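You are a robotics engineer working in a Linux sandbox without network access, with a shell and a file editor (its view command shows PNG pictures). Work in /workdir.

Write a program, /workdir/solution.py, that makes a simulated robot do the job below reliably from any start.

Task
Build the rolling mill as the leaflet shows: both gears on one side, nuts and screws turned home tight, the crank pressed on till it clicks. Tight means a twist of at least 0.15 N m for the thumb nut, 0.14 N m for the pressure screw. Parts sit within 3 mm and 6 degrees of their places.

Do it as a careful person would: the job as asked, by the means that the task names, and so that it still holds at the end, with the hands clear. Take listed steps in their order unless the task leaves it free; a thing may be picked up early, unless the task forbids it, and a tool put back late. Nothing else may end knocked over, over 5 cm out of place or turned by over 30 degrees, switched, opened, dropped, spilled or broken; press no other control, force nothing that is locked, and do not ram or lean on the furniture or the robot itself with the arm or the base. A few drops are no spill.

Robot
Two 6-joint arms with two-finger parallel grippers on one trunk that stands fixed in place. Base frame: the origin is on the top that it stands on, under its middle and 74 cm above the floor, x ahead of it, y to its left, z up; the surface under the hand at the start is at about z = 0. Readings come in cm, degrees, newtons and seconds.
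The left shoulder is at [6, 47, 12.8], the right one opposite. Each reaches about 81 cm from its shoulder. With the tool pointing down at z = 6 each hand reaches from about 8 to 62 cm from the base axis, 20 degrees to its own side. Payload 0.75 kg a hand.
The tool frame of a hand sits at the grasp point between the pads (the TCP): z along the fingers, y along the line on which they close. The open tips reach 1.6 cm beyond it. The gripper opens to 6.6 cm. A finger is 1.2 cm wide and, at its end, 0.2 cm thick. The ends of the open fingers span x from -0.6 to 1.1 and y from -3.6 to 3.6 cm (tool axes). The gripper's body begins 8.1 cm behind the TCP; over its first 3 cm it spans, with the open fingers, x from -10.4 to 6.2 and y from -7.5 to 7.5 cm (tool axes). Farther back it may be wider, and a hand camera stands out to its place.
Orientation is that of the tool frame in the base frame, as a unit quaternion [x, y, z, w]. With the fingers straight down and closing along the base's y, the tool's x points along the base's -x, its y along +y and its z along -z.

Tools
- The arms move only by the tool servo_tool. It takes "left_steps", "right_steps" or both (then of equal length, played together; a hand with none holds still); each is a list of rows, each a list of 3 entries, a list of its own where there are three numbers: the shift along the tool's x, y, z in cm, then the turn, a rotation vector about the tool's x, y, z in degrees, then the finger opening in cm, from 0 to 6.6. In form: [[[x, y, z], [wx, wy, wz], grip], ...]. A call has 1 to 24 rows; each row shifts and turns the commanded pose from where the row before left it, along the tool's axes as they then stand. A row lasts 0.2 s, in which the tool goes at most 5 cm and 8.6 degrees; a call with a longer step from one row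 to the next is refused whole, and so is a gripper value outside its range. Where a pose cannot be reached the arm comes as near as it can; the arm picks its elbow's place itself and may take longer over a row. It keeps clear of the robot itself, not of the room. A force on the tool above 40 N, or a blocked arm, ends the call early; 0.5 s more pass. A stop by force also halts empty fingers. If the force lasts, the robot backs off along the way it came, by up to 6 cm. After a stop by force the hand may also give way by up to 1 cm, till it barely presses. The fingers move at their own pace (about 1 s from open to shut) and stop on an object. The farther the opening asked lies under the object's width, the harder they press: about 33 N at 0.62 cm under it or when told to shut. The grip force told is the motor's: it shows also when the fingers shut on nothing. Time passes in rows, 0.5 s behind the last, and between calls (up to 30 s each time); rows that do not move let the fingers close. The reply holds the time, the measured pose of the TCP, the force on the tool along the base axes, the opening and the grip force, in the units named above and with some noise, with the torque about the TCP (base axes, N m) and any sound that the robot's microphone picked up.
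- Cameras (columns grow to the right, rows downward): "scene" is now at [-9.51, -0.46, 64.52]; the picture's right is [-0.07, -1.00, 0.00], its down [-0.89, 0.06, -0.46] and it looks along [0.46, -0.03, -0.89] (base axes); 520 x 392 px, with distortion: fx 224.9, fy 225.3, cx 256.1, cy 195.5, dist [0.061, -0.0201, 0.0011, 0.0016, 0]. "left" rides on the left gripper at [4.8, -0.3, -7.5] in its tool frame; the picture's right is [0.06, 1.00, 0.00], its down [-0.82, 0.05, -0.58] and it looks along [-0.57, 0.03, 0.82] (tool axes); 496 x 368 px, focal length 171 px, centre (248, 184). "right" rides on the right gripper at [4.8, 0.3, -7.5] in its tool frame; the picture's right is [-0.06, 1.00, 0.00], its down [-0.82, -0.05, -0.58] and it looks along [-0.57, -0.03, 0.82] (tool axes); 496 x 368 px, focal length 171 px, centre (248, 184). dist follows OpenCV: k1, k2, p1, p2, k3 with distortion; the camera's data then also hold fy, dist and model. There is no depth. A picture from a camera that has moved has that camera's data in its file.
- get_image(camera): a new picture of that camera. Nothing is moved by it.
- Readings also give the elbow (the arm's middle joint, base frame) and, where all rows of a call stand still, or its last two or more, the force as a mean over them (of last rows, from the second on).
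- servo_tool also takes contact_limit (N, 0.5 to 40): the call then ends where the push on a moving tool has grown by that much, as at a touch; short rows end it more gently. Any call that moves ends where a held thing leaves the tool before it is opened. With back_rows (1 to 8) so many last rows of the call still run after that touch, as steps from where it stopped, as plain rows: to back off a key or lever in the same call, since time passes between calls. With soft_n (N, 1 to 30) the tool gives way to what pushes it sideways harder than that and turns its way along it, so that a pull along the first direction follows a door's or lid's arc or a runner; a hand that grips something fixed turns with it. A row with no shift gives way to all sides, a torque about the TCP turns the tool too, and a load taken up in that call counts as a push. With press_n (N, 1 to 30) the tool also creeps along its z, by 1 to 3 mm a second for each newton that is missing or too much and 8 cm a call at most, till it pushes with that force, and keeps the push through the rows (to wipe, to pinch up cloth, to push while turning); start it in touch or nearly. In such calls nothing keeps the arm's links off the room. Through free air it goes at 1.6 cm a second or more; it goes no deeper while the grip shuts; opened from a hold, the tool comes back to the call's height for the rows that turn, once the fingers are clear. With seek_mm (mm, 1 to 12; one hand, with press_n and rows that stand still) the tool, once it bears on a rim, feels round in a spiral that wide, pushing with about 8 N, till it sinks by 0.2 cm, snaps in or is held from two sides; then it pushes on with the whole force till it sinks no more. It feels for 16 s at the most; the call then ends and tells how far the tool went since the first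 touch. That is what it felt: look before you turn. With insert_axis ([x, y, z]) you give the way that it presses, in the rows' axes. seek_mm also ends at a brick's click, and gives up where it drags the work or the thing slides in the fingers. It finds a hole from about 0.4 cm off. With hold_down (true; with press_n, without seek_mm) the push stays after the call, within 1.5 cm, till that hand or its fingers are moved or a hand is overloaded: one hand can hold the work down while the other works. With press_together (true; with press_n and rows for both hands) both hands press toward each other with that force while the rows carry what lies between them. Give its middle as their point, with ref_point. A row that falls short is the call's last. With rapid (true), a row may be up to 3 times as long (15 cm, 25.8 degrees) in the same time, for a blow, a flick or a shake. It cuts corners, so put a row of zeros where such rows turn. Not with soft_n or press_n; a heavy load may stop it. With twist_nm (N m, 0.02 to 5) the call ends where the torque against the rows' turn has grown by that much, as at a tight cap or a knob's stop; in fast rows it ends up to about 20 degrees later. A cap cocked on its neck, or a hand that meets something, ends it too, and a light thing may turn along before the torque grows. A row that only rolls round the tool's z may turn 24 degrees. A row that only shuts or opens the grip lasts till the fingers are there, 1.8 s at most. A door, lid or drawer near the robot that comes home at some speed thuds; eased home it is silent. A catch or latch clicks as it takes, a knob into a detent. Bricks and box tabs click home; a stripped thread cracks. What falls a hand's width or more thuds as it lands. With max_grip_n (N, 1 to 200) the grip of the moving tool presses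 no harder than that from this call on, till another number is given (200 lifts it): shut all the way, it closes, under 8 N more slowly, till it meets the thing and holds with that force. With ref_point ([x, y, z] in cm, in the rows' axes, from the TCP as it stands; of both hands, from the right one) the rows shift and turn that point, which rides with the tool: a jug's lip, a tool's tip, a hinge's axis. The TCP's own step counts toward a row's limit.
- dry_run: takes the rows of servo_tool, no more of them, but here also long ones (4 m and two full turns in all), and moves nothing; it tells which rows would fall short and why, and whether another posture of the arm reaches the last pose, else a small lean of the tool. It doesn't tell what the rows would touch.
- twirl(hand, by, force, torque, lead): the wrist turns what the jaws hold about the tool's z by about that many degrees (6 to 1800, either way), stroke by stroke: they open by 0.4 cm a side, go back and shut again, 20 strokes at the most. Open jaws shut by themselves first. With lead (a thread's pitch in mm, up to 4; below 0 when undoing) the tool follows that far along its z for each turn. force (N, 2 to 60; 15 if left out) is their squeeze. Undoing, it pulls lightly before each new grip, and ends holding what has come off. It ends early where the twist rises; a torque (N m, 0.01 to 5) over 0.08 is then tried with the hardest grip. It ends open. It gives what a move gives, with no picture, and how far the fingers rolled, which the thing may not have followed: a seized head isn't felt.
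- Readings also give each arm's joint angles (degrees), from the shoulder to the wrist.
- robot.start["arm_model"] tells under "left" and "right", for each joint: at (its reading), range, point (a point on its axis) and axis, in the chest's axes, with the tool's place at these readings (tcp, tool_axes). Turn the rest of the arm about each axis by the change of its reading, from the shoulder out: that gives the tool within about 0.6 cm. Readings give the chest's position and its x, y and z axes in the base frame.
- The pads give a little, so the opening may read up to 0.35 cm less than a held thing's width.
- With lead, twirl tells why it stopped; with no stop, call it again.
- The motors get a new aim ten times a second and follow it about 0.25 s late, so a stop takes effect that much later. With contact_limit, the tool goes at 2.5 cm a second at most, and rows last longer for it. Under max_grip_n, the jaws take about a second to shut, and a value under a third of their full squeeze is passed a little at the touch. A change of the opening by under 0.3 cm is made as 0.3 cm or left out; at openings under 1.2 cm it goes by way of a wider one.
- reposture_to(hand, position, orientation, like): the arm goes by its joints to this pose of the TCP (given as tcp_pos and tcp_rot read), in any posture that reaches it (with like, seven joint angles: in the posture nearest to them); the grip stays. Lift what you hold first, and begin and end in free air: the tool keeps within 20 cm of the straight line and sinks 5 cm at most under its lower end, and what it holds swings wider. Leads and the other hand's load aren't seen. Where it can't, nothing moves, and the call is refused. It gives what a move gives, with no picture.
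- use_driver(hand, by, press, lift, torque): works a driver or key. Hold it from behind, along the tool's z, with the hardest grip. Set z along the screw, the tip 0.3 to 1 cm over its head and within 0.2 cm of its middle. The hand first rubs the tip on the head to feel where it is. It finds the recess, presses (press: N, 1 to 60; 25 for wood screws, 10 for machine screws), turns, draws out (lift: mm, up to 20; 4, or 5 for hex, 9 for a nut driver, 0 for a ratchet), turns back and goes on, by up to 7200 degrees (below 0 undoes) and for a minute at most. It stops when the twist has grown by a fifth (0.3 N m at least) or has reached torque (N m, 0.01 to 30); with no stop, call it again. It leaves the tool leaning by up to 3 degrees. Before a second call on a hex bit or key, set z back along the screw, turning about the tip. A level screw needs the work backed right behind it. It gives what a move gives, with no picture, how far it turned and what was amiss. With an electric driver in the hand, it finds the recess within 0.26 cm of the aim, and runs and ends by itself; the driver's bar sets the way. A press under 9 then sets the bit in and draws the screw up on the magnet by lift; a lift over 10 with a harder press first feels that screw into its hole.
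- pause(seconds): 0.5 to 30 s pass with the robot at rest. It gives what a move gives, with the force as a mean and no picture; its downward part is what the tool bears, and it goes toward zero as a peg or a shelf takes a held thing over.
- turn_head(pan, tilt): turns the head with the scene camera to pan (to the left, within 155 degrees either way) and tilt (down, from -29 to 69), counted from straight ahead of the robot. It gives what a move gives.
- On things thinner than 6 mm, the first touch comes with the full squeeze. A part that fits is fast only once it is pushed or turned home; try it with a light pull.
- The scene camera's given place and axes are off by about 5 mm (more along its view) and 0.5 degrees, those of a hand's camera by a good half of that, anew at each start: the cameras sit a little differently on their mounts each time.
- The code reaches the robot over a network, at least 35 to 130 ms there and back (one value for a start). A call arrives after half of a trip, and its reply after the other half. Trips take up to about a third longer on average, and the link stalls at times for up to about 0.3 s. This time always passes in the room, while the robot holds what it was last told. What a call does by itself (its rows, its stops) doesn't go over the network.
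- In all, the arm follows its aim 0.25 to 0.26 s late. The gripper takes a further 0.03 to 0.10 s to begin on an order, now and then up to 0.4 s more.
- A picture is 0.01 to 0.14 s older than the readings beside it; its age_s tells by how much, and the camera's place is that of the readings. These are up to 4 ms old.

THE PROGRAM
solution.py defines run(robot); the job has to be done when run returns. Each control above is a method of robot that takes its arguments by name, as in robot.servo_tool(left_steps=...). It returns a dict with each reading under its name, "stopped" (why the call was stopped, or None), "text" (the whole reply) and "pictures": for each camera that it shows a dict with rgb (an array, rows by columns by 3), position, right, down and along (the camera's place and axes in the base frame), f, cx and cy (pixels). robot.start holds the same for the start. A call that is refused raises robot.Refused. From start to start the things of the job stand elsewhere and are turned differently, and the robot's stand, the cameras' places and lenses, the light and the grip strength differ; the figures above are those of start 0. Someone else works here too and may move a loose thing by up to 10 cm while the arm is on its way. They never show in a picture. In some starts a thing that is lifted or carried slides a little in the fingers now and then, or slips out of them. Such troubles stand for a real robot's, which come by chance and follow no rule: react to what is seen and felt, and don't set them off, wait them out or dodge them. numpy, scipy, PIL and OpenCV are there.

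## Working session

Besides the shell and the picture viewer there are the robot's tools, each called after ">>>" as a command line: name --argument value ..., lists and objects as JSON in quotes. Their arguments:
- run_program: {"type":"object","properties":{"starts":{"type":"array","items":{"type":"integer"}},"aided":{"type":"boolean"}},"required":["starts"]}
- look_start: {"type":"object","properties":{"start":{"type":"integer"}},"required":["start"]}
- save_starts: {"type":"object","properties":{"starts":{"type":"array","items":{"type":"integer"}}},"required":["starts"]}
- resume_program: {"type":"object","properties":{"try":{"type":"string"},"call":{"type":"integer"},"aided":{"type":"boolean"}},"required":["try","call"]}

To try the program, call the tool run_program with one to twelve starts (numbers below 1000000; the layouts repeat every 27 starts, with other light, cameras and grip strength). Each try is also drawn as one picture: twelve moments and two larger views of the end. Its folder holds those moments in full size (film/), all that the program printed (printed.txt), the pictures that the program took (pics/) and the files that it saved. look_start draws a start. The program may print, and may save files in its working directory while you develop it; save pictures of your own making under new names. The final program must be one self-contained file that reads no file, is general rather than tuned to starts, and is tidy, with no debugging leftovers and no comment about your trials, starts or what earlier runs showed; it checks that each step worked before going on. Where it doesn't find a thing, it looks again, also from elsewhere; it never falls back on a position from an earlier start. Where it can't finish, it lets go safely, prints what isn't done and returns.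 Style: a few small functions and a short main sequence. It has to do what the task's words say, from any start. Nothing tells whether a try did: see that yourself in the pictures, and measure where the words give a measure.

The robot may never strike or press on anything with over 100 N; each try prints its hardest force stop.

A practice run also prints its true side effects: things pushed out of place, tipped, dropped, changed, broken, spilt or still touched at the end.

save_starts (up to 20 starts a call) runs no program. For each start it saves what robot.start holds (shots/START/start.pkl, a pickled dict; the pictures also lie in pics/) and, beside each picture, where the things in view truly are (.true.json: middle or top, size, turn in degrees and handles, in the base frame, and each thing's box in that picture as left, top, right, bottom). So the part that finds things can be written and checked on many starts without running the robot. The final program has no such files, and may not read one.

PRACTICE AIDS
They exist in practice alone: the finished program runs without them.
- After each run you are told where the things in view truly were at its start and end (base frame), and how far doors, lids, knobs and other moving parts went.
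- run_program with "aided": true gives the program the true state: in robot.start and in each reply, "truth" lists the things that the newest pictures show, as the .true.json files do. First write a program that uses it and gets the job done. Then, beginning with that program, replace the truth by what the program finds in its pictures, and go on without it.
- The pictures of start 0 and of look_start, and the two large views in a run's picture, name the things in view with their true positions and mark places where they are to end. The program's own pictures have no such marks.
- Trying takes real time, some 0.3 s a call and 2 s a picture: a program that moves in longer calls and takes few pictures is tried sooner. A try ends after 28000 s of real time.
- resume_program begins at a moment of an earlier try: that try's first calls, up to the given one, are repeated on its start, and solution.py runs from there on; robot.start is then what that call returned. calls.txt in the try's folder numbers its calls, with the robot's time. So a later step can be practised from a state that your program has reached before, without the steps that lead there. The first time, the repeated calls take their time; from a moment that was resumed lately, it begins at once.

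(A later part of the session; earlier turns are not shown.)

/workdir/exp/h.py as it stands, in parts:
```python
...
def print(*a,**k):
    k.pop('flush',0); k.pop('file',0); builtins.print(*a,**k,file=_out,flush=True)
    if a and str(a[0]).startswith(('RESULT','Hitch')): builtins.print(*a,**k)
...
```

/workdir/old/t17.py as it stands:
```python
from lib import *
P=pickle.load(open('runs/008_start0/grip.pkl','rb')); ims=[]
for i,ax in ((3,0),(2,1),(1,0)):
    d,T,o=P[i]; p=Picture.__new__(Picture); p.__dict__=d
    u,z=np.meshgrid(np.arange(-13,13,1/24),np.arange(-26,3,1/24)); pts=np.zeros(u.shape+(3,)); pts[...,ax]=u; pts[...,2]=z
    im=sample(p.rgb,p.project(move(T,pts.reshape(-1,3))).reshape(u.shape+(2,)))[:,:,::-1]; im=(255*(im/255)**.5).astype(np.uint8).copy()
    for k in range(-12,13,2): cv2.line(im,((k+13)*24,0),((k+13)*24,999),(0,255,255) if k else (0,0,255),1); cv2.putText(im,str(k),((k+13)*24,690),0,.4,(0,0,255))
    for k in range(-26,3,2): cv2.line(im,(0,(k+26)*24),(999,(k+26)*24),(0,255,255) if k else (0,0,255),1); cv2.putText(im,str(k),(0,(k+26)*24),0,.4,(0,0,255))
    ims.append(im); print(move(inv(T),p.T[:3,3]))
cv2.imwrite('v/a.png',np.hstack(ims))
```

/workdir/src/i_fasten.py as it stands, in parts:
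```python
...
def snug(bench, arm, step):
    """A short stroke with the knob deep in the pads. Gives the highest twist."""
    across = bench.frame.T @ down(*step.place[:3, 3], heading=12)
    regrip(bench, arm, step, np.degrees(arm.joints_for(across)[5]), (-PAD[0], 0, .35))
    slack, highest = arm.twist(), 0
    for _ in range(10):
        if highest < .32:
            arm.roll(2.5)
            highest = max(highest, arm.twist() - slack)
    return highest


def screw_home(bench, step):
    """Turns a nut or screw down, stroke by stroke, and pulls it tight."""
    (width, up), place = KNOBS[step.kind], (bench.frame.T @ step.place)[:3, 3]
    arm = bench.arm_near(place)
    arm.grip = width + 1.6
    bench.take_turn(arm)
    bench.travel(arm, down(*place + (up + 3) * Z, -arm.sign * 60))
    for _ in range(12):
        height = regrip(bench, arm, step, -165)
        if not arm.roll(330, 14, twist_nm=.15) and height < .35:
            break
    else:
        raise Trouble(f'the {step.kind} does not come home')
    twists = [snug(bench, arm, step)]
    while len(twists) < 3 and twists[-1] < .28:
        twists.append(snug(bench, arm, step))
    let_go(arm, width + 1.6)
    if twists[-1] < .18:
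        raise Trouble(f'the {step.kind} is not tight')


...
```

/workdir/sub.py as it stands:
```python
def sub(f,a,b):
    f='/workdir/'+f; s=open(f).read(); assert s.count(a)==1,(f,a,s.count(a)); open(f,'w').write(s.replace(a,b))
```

>>> resume_program --try "048_start25" --call 523 --aided true

```text
start 25: the program ran to its end; ended at 1856 s after 785 calls; force stops 0; side effects: none; picture: runs/050_start25/film.png
truly, at the start (base frame, cm): bronze bearing middle [5.5, -17.2, 2.5], turned -88.0 degrees; bronze bearing middle [5.8, -24.0, 2.5], turned -88.0 degrees; bronze bearing middle [5.8, -31.8, 2.5], turned -154.0 degrees; bronze bearing middle [11.9, -13.9, 2.5], turned 3.0 degrees; pressure block middle [12.6, -23.8, 1.9], turned -88.0 degrees; pressure block middle [12.4, -33.5, 1.9], turned 102.0 degrees; drive roller middle [10.1, 22.7, 2.9], turned -57.0 degrees; top roller middle [16.1, 25.5, 2.9], turned -59.0 degrees; mill bridge middle [23.0, 34.3, 1.7], turned 120.0 degrees; thumb nut middle [21.8, -15.3, 1.5], turned 51.0 degrees; pressure screw middle [25.9, -14.4, 1.9], turned 152.0 degrees; thumb nut middle [18.6, -21.5, 1.5], turned 92.0 degrees; pressure screw middle [24.8, -22.5, 3.8], turned 92.0 degrees; mill crank middle [22.5, -29.6, 2.0], turned 2.0 degrees; fittings board middle [15.3, -23.6, 1.5], turned -88.0 degrees; roller board middle [18.2, 25.4, 1.6], turned -74.0 degrees
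truly, at the end (base frame, cm): bronze bearing middle [17.5, -2.4, 8.7], turned -90.0 degrees; bronze bearing middle [17.5, 6.4, 12.2], turned 90.0 degrees; bronze bearing middle [17.5, 6.4, 8.7], turned -90.0 degrees; pressure block middle [17.5, 6.4, 14.0], turned 90.0 degrees; drive roller middle [17.5, 1.8, 8.6], turned -83.0 degrees; top roller middle [17.5, 2.8, 12.0], turned -84.0 degrees; mill bridge middle [17.4, 1.9, 16.5], turned 90.0 degrees; thumb nut middle [20.1, -2.4, 17.7], turned 97.0 degrees; pressure screw middle [25.8, -14.7, 1.8], turned -170.0 degrees; thumb nut middle [14.9, 6.4, 17.7], turned 158.0 degrees; pressure screw middle [17.4, -2.5, 18.1], turned 149.0 degrees; mill crank middle [22.5, -29.6, 2.0], turned 2.0 degrees; roller board middle [18.2, 25.4, 1.6], turned -74.0 degrees; fittings board middle [15.3, -23.7, 1.5], turned -88.0 degrees; mill frame middle [17.5, 2.0, 8.9], turned -90.0 degrees; rolling mill leaflet middle [47.9, -1.5, 13.3], turned -89.0 degrees
. -37. -39. -42. -44.] [158.0, 159.0, 164.0, 171.0, 179.0, -173.0]
RESULT nut 1 [0.05 0.1  0.13 0.13 0.12 0.16 0.16 0.21 0.22 0.28 0.31 0.33 0.25 0.21 0.15 0.09 0.09 0.15 0.21 0.3  0.28 0.34 0.36 0.29 0.28] [ 0.  2.  4.  7.  9. 12. 14. 16. 19. 21. 23. 26. 28. 31. 34. 37. 40. 42. 44. 46. 48. 50. 53. 55. 58.] [-180.0, 173.0, 166.0, 164.0, 163.0, 163.0, 161.0, 159.0]
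RESULT nut 1 [0.03 0.29 0.24 0.22 0.17 0.17 0.14 0.17 0.22 0.27 0.3  0.39 0.32] [ 0.  1.  3.  6.  9. 11. 14. 16. 18. 21. 22. 25. 28.] [158.0, 158.0, 158.0, 157.0]
RESULT nut -1 [-0.04 -0.13 -0.16 -0.12 -0.18 -0.24 -0.3  -0.37 -0.28 -0.28 -0.23 -0.23 -0.2  -0.15 -0.21 -0.1  -0.12 -0.13 -0.08] [  0.  -1.  -4.  -7.  -9. -11. -13. -15. -18. -21. -24. -26. -29. -32. -34. -37. -39. -42. -45.] [157.0, 158.0, 164.0, 172.0, 180.0, -172.0]
RESULT nut 1 [0.02 0.07 0.08 0.12 0.15 0.14 0.2  0.18 0.26 0.26 0.26 0.22 0.22 0.2  0.14 0.12 0.11 0.21 0.22 0.27 0.33 0.36 0.37 0.34 0.29] [ 0.  2.  4.  7.  9. 11. 14. 16. 18. 21. 23. 26. 28. 31. 34. 37. 39. 41. 43. 45. 48. 50. 52. 55. 58.] [-179.0, 174.0, 167.0, 165.0, 164.0, 164.0, 160.0, 158.0]
RESULT screw -1 [ 0.01 -0.3  -0.32 -0.33 -0.24 -0.23 -0.2  -0.14 -0.11 -0.06 -0.07 -0.04 -0.04 -0.06 -0.03 -0.05 -0.05 -0.04 -0.04] [  0.  -1.  -3.  -6.  -8. -11. -14. -16. -19. -22. -25. -27. -29. -32. -35. -37. -39. -42. -44.] [157.0, 166.0, 174.0, -178.0, -171.0, -163.0]
RESULT screw 1 [-0.01  0.04  0.05  0.03  0.01  0.04  0.04  0.03  0.04  0.06  0.09  0.09  0.12  0.18  0.19  0.23  0.22  0.28  0.29  0.24  0.29  0.31  0.4   0.45  0.5 ] [ 0.  2.  4.  7.  9. 12. 14. 17. 19. 22. 24. 26. 29. 31. 33. 36. 38. 40. 43. 45. 48. 50. 52. 54. 56.] [-170.0, -178.0, 175.0, 168.0, 161.0, 154.0, 149.0, 149.0]
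RESULT screw 1 [-0.04  0.33  0.28  0.34  0.44  0.53  0.6   0.66  0.46  0.42  0.35  0.27  0.33] [ 0.  1.  3.  5.  7.  9. 11. 13. 17. 20. 22. 25. 28.] [149.0, 149.0, 149.0, 149.0]
RESULT screw -1 [-0.01 -0.25 -0.31 -0.28 -0.23 -0.25 -0.19 -0.18 -0.13 -0.17 -0.09 -0.08 -0.04 -0.03 -0.06 -0.06 -0.06 -0.03 -0.07] [  0.  -0.  -3.  -5.  -8. -11. -13. -16. -19. -21. -24. -27. -29. -32. -34. -37. -39. -42. -44.] [155.0, 163.0, 171.0, 179.0, -174.0, -166.0]
RESULT screw 1 [0.   0.03 0.03 0.02 0.04 0.01 0.06 0.06 0.05 0.07 0.1  0.16 0.14 0.18 0.19 0.28 0.25 0.3  0.26 0.34 0.28 0.31 0.36 0.5  0.55] [ 0.  2.  4.  7.  9. 12. 14. 17. 19. 21. 24. 26. 28. 31. 33. 36. 38. 40. 43. 45. 48. 50. 52. 54. 56.] [-173.0, 180.0, 173.0, 166.0, 159.0, 151.0, 149.0, 149.0]
RESULT [1308 t1856 cpu59] nu nu sc 189 MB
```

```bash
cd /workdir; grep "RESULT\|snug" runs/050_start25/log.txt | cut -c1-400 | head -14; grep -c push runs/050_start25/log.txt;  grep "push" runs/050_start25/log.txt
```

```text
   snug [636 t1144 cpu14] 0.37 33.0
RESULT nut -1 [ 0.03 -0.17 -0.13 -0.09 -0.14 -0.2  -0.27 -0.22 -0.24 -0.21 -0.14 -0.14 -0.12 -0.08 -0.09 -0.05 -0.02 -0.05 -0.03] [  0.  -1.  -4.  -6.  -9. -11. -13. -15. -18. -21. -23. -26. -29. -31. -34. -36. -39. -42. -44.] [99.0, 100.0, 107.0, 115.0, 123.0, 130.0]
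RESULT nut 1 [0.   0.02 0.04 0.08 0.09 0.05 0.12 0.13 0.16 0.16 0.18 0.15 0.18 0.12 0.11 0.11 0.26 0.25 0.29 0.32 0.29 0.34 0.33 0.31 0.29] [ 0.  2.  4.  7.  9. 12. 14. 16. 18. 21. 23. 26. 29. 31. 34. 36. 39. 41. 43. 45. 48. 50. 52. 55. 58.] [125.0, 118.0, 111.0, 107.0, 107.0, 104.0, 100.0, 97.0]
RESULT nut 1 [-0.    0.25  0.25  0.19  0.17  0.14  0.13  0.13  0.14  0.23  0.26  0.3   0.31] [ 0.  1.  3.  6.  8. 12. 14. 16. 18. 21. 23. 25. 28.] [96.0, 96.0, 96.0, 95.0]
RESULT nut -1 [ 0.01 -0.07 -0.07 -0.14 -0.21 -0.24 -0.28 -0.32 -0.27 -0.27 -0.23 -0.16 -0.17 -0.12 -0.1  -0.1  -0.06 -0.04 -0.03] [  0.  -2.  -4.  -6.  -8. -10. -13. -15. -18. -21. -23. -26. -29. -31. -34. -37. -39. -42. -44.] [95.0, 96.0, 103.0, 111.0, 119.0, 127.0]
RESULT nut 1 [-0.02  0.05  0.07  0.07  0.06  0.03  0.1   0.12  0.16  0.17  0.19  0.16  0.12  0.15  0.11  0.13  0.17  0.23  0.24  0.26  0.29  0.28  0.36  0.33  0.28] [ 0.  2.  4.  7.  9. 11. 14. 16. 19. 21. 23. 26. 28. 31. 34. 36. 38. 41. 43. 45. 47. 50. 52. 55. 58.] [125.0, 118.0, 111.0, 108.0, 108.0, 104.0, 100.0, 97.0]
   snug [901 t1458 cpu37] 0.281 33.1
RESULT nut -1 [-0.02 -0.17 -0.14 -0.13 -0.16 -0.23 -0.23 -0.32 -0.32 -0.27 -0.23 -0.25 -0.14 -0.14 -0.15 -0.12 -0.11 -0.07 -0.08] [  0.  -1.  -4.  -6.  -8. -11. -13. -15. -18. -20. -23. -26. -28. -31. -34. -37. -39. -42. -44.] [158.0, 159.0, 164.0, 171.0, 179.0, -173.0]
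RESULT nut 1 [0.05 0.1  0.13 0.13 0.12 0.16 0.16 0.21 0.22 0.28 0.31 0.33 0.25 0.21 0.15 0.09 0.09 0.15 0.21 0.3  0.28 0.34 0.36 0.29 0.28] [ 0.  2.  4.  7.  9. 12. 14. 16. 19. 21. 23. 26. 28. 31. 34. 37. 40. 42. 44. 46. 48. 50. 53. 55. 58.] [-180.0, 173.0, 166.0, 164.0, 163.0, 163.0, 161.0, 159.0]
RESULT nut 1 [0.03 0.29 0.24 0.22 0.17 0.17 0.14 0.17 0.22 0.27 0.3  0.39 0.32] [ 0.  1.  3.  6.  9. 11. 14. 16. 18. 21. 22. 25. 28.] [158.0, 158.0, 158.0, 157.0]
RESULT nut -1 [-0.04 -0.13 -0.16 -0.12 -0.18 -0.24 -0.3  -0.37 -0.28 -0.28 -0.23 -0.23 -0.2  -0.15 -0.21 -0.1  -0.12 -0.13 -0.08] [  0.  -1.  -4.  -7.  -9. -11. -13. -15. -18. -21. -24. -26. -29. -32. -34. -37. -39. -42. -45.] [157.0, 158.0, 164.0, 172.0, 180.0, -172.0]
RESULT nut 1 [0.02 0.07 0.08 0.12 0.15 0.14 0.2  0.18 0.26 0.26 0.26 0.22 0.22 0.2  0.14 0.12 0.11 0.21 0.22 0.27 0.33 0.36 0.37 0.34 0.29] [ 0.  2.  4.  7.  9. 11. 14. 16. 18. 21. 23. 26. 28. 31. 34. 37. 39. 41. 43. 45. 48. 50. 52. 55. 58.] [-179.0, 174.0, 167.0, 165.0, 164.0, 164.0, 160.0, 158.0]
   snug [1140 t1719 cpu54] 0.35 32.8
RESULT screw -1 [ 0.01 -0.3  -0.32 -0.33 -0.24 -0.23 -0.2  -0.14 -0.11 -0.06 -0.07 -0.04 -0.04 -0.06 -0.03 -0.05 -0.05 -0.04 -0.04] [  0.  -1.  -3.  -6.  -8. -11. -14. -16. -19. -22. -25. -27. -29. -32. -35. -37. -39. -42. -44.] [157.0, 166.0, 174.0, -178.0, -171.0, -163.0]
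11
     push [555 t999 cpu5] [-0.   -0.    0.65] [0.11 0.01 0.78] [1.5, 0.1, 2.0]
     push [556 t1000 cpu5] [-0. -0.  0.] [ 0.12 -0.01  0.64] [0.2, -2.3, 14.2]
     push [557 t1002 cpu5] [ 0. -0.  0.] [ 0.08 -0.02  0.64] [-2.1, -7.9, 4.6]
     push [558 t1003 cpu5] [ 0.  -0.   1.7] [ 0.05 -0.05  0.66] [0.6, -1.1, -19.1]
     push [830 t1327 cpu26] [-0.    0.    0.65] [ 0.11 -0.06  0.71] [1.8, 6.6, 4.5]
     push [831 t1328 cpu26] [-0.  0.  0.] [ 0.11 -0.05  0.7 ] [-0.1, 1.8, 8.7]
     push [832 t1330 cpu26] [ 0.  0. -0.] [ 0.07 -0.04  0.68] [0.0, -9.0, 3.1]
     push [833 t1331 cpu26] [0.  0.  1.7] [ 0.05 -0.07  0.69] [0.6, -4.8, -12.5]
     push [1084 t1617 cpu45] [0.   0.   2.25] [ 0.04 -0.01  2.37] [0.4, -0.3, 1.7]
     push [1085 t1618 cpu45] [0.  0.  1.6] [-0.02  0.04  1.71] [0.1, -0.3, 1.9]
     push [1086 t1619 cpu45] [-0.   0.   0.6] [0.06 0.01 0.68] [0.4, -0.3, 5.8]
```

```bash
cd /workdir; cat > ed.py <<'EOF'
from sub import sub
f='src/i_fasten.py'
sub(f,"""    for _ in range(10):
        if highest < .32:
""","""    for _ in range(14):
        if highest < .35:
""")
sub(f,"""    while len(twists) < 3 and twists[-1] < .28:""","""    while len(twists) < 3 and max(twists) < .3:""")
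sub(f,"""    if twists[-1] < .18:""","""    if max(twists) < .25:""")
EOF
python3 ed.py; awk 'length>120 {print FILENAME": "FNR": "length}' src/[a-z]_*.py; python3 -m pyflakes --version; python3 -m pycodestyle --version; sed -n '190,215p' runs/048_start18/log.txt | cut -c1-200
```

```text
src/b_models.py: 42: 124
src/b_models.py: 50: 121
src/c_vision.py: 147: 123
src/c_vision.py: 151: 124
src/c_vision.py: 164: 124
src/d_arm.py: 5: 121
src/d_arm.py: 61: 129
src/d_arm.py: 154: 125
src/d_arm.py: 207: 122
src/e_find.py: 62: 123
src/e_find.py: 115: 138
src/e_find.py: 116: 123
src/e_find.py: 117: 124
src/e_find.py: 131: 124
src/f_plan.py: 50: 123
src/f_plan.py: 87: 127
src/f_plan.py: 164: 121
src/f_plan.py: 171: 121
src/f_plan.py: 173: 132
src/f_plan.py: 179: 125
src/f_plan.py: 193: 129
src/g_bench.py: 81: 125
src/g_bench.py: 92: 125
src/h_skills.py: 47: 122
src/h_skills.py: 54: 122
src/h_skills.py: 55: 124
src/h_skills.py: 162: 125
src/i_fasten.py: 97: 121
Hitch: the block is not in its place
== checkpoint trouble [647 t1170 cpu189]
overview [649 t1175 cpu192] frame [17.54  1.92 -0.11] 0.73 fittings board [ 14.4  -22.96  -0.13] 0.67 roller board [15.09 25.9  25.94] 0.55 leaflet [ 46.96   6.42 -15.12] 0.43
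   seat [655 t1186 cpu195] block 3 h0.74 c0.44 ([17.5, 6.4, 14.7], -90.0, 2)
   JUDGE 0.80 False 
survey [689 t1237 cpu197] cra[ 21.4 -29.4   2. ]0.65 bri[20.2 34.   1.5]0.69 nut[ 19.8 -23.2   1.6]0.76 nut[ 15.1 -11.6   1.1]0.49 scr[ 39.1 -28.1   1.7]0.65 scr[ 24.  -13.6   2.4]0.61
  examined [725 t1313 cpu209] left block [17.5   6.41 14.61] up [-0. -0.  1.] 0.49 3
  pick [725 t1313 cpu209] left block lean 0>0 cost 0.6 to [17.55  6.32 13.  ]
   closed [731 t1323 cpu209] 2.61 lean 0 off [ 0.06  0.02 -0.26]
   load [734 t1326 cpu209] moved [-0.11  0.   -0.04  0.   -0.   -0.  ] est [17.48  6.51 18.61] tilt 0.8 TRUE [17.5, 6.5, 18.7] 1 -90.0
   picked [734 t1326 cpu209] 2.61 vs plan [-0.17  0.    0.22  0.    0.24 -0.  ]
   load [737 t1328 cpu209] moved [ 0.01 -0.   -0.    0.   -0.   -0.  ] est [17.56  6.2  16.93] tilt 0.5 TRUE [17.6, 6.2, 17.0] 1 -90.0
   sight [737 t1328 cpu210] top [-0.1  -0.02 -0.02 -0.01 -0.04  0.06]
   aimed [744 t1342 cpu210] [ 0.04 -0.03  0.06]
     push [745 t1343 cpu210] [0.   0.   1.65] [-0.03 -0.05  1.52] [-0.2, -1.7, 0.9]
     push [746 t1344 cpu210] [0. 0. 1.] [ 0.04 -0.03  0.98] [-0.6, -1.1, 1.2]
     push [747 t1345 cpu210] [-0.   0.   0.1] [0.04 0.   0.1 ] [0.4, -0.7, 0.3]
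   let go [747 t1345 cpu210] [ 0.04  4.4  12.9  -0.26  0.03 -0.25] [0.4, -0.7, 0.3]
   seat [758 t1361 cpu213] block 3 h0.07 c0.48 ([17.5, 6.4, 14.0], -90.0, 0)
   JUDGE 0.10 True 
   TRUE [17.5, 6.4, 14.0] off 0.10 frame ([17.5, 2.0, 8.9], -90.0, 0)
== checkpoint 8 [758 t1361 cpu213]
  examined [766 t1388 cpu217] left bridge [20.33 34.07  1.56] up [0. 0. 1.] 0.72 3
  pick [766 t1388 cpu218] left bridge lean 0>0 cost 1.4 to [17.54  1.92 15.6 ]
   closed [772 t1398 cpu218] 2.78 lean 0 off [-0.07  0.03  0.07]
   load [775 t1401 cpu218] moved [0.02 0.05 0.   0.   0.   0.  ] est [20.2  33.91  5.41] tilt 0.2 TRUE [20.0, 33.9, 5.4] 0 59.0
python3.13: No module named pyflakes
python3.13: No module named pycodestyle
```

View /workdir/runs/048_start18/film.png

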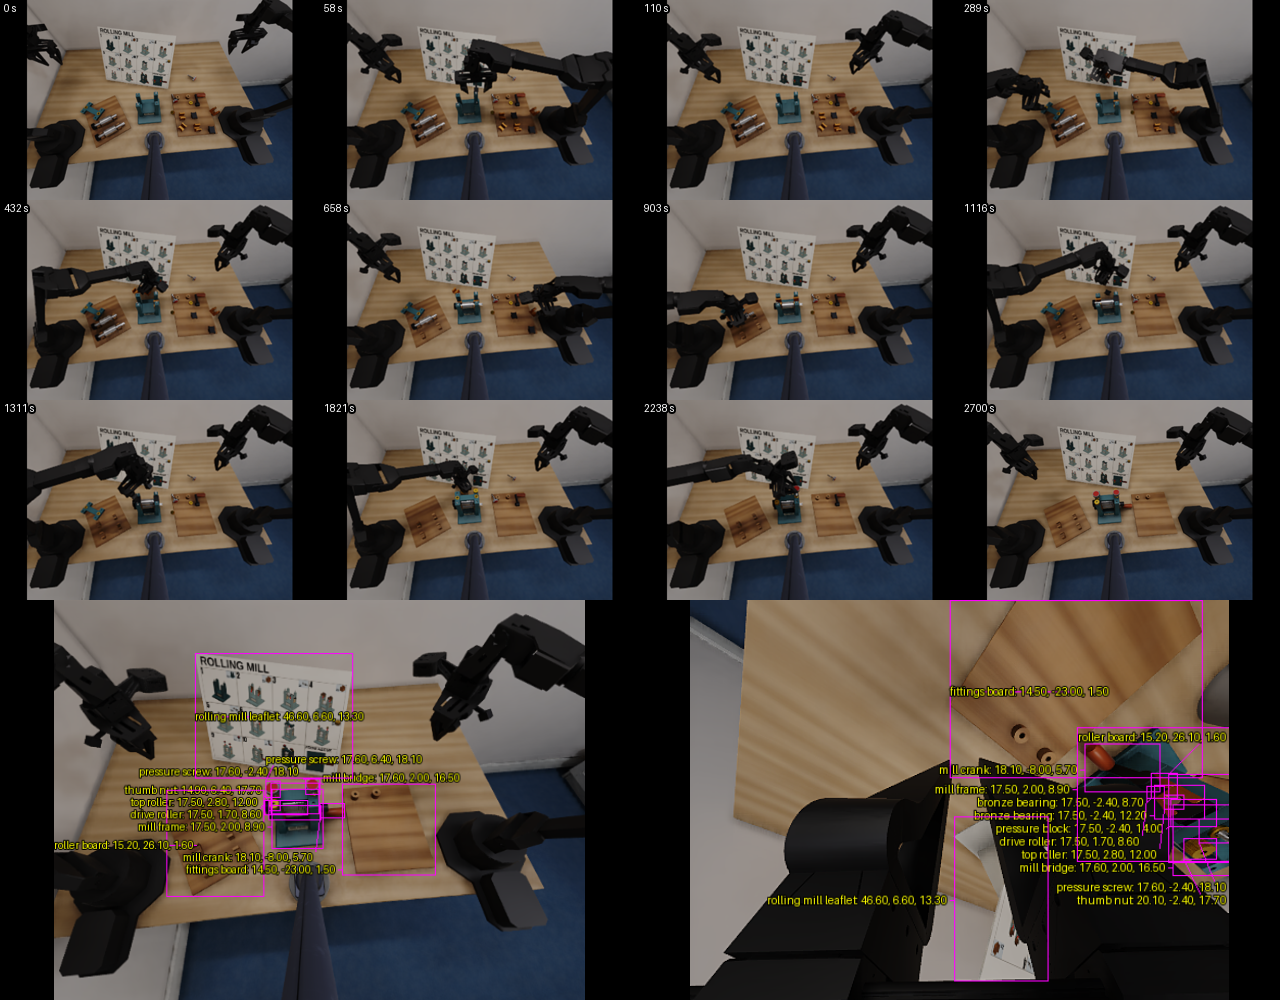

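```bash
cd /workdir; cat > t65.py <<'EOF'
import re,glob,numpy as np
S=[]
for f in sorted(glob.glob('runs/0[34]*_start*/log.txt')):
    l=open(f).readline()
    if l.startswith('overview [1 ') or l.startswith('overview [2 ') or l.startswith('overview [3 '):
        S.append([float(x) for x in re.findall(r'\] (\d\.\d\d)',l)])
S=np.array([s for s in S if len(s)==4]); print(len(S)); print(np.sort(S,0)[:6]); print(S.max(0))
EOF
python3 t65.py; cat t17.py | head -30; ls shots | wc -l; grep -h "^overview" runs/04[68]*/log.txt | sed 's/\[[^]]*\]//g' | sort | awk '{print $3,$6,$9,$11}' | sort -n | head
```

```text
34
[[0.7  0.57 0.51 0.28]
 [0.7  0.57 0.51 0.31]
 [0.71 0.59 0.51 0.33]
 [0.72 0.6  0.51 0.34]
 [0.72 0.6  0.52 0.35]
 [0.72 0.61 0.52 0.36]]
[0.78 0.68 0.61 0.45]
from data import *
import sys
GT=gt(); OUT={}
COUNT={'crank':1,'bridge':1,'drive roller':1,'top roller':1,'bearing':4,'nut':2,'block':2,'screw':2}
def diff(k,A,B):
    al=LOOKS[k].alike; sh=SHAPES[k]
    return norm(move(A,sh.centre)-move(B,sh.centre)),min(np.degrees(norm(untwist(inv(A)@B@S)[3:])) for S in (al if len(al)<3 else spins(Y if 'roller' in k else Z,2)))
def leaf(n,d):
    import json
    L=[t for t in d['truth'] if 'leaflet' in t['name']]
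    return pose([*L[0]['centre'][:2],0])@turn(z=L[0]['yaw']+90) if L else shift(46,0,0)
if __name__=='__main__':
  for n in eval(sys.argv[1]):
    d=load(n,full=False); t0=time.time(); o=[]
    lf=leaf(n,d)
    known=[Thing('frame',F0),Thing('robot',pose()),Thing('leaflet',lf)]
    for k,c in COUNT.items():
        side='left' if k in('bridge','drive roller','top roller') else 'right'; s=1 if side=='left' else -1
        grid=np.mgrid[-6:48:.5,min(0,42*s):max(0,42*s):.5,.5:7.1:.5].transpose(1,2,3,0)
        f=find(k,c,d[side],known,grid); known+=f[:c]; r=[]
        for i,th in enumerate(f[:c+1]):
            e,a=min(diff(k,th.T,T) for kk,T,m,t in GT[n] if kk==k)
            r.append(f'({th.score:.2f})' if i>=c else f'{th.score:.2f}'+(f'!{e:.1f}/{a:.0f}' if e>.25 or a>6 else ''))
        o.append(k[:2]+' '+' '.join(r)+(' MISSING' if len(f)<c else ''))
    OUT[n]=[(t.kind,t.T,t.score) for t in known[3:]]
    print(n,' | '.join(o),round(time.time()-t0),flush=True)
    pickle.dump(OUT[n],open(f'v/found{n}.pkl','wb'))
40
0.70 0.68 0.59 0.45
0.72 0.57 0.52 0.35
0.72 0.57 0.52 0.35
0.72 0.57 0.52 0.35
0.72 0.57 0.52 0.35
0.72 0.57 0.52 0.35
0.72 0.57 0.52 0.35
0.72 0.63 0.51 0.38
0.73 0.64 0.52 0.40
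0.73 0.67 0.55 0.43
```

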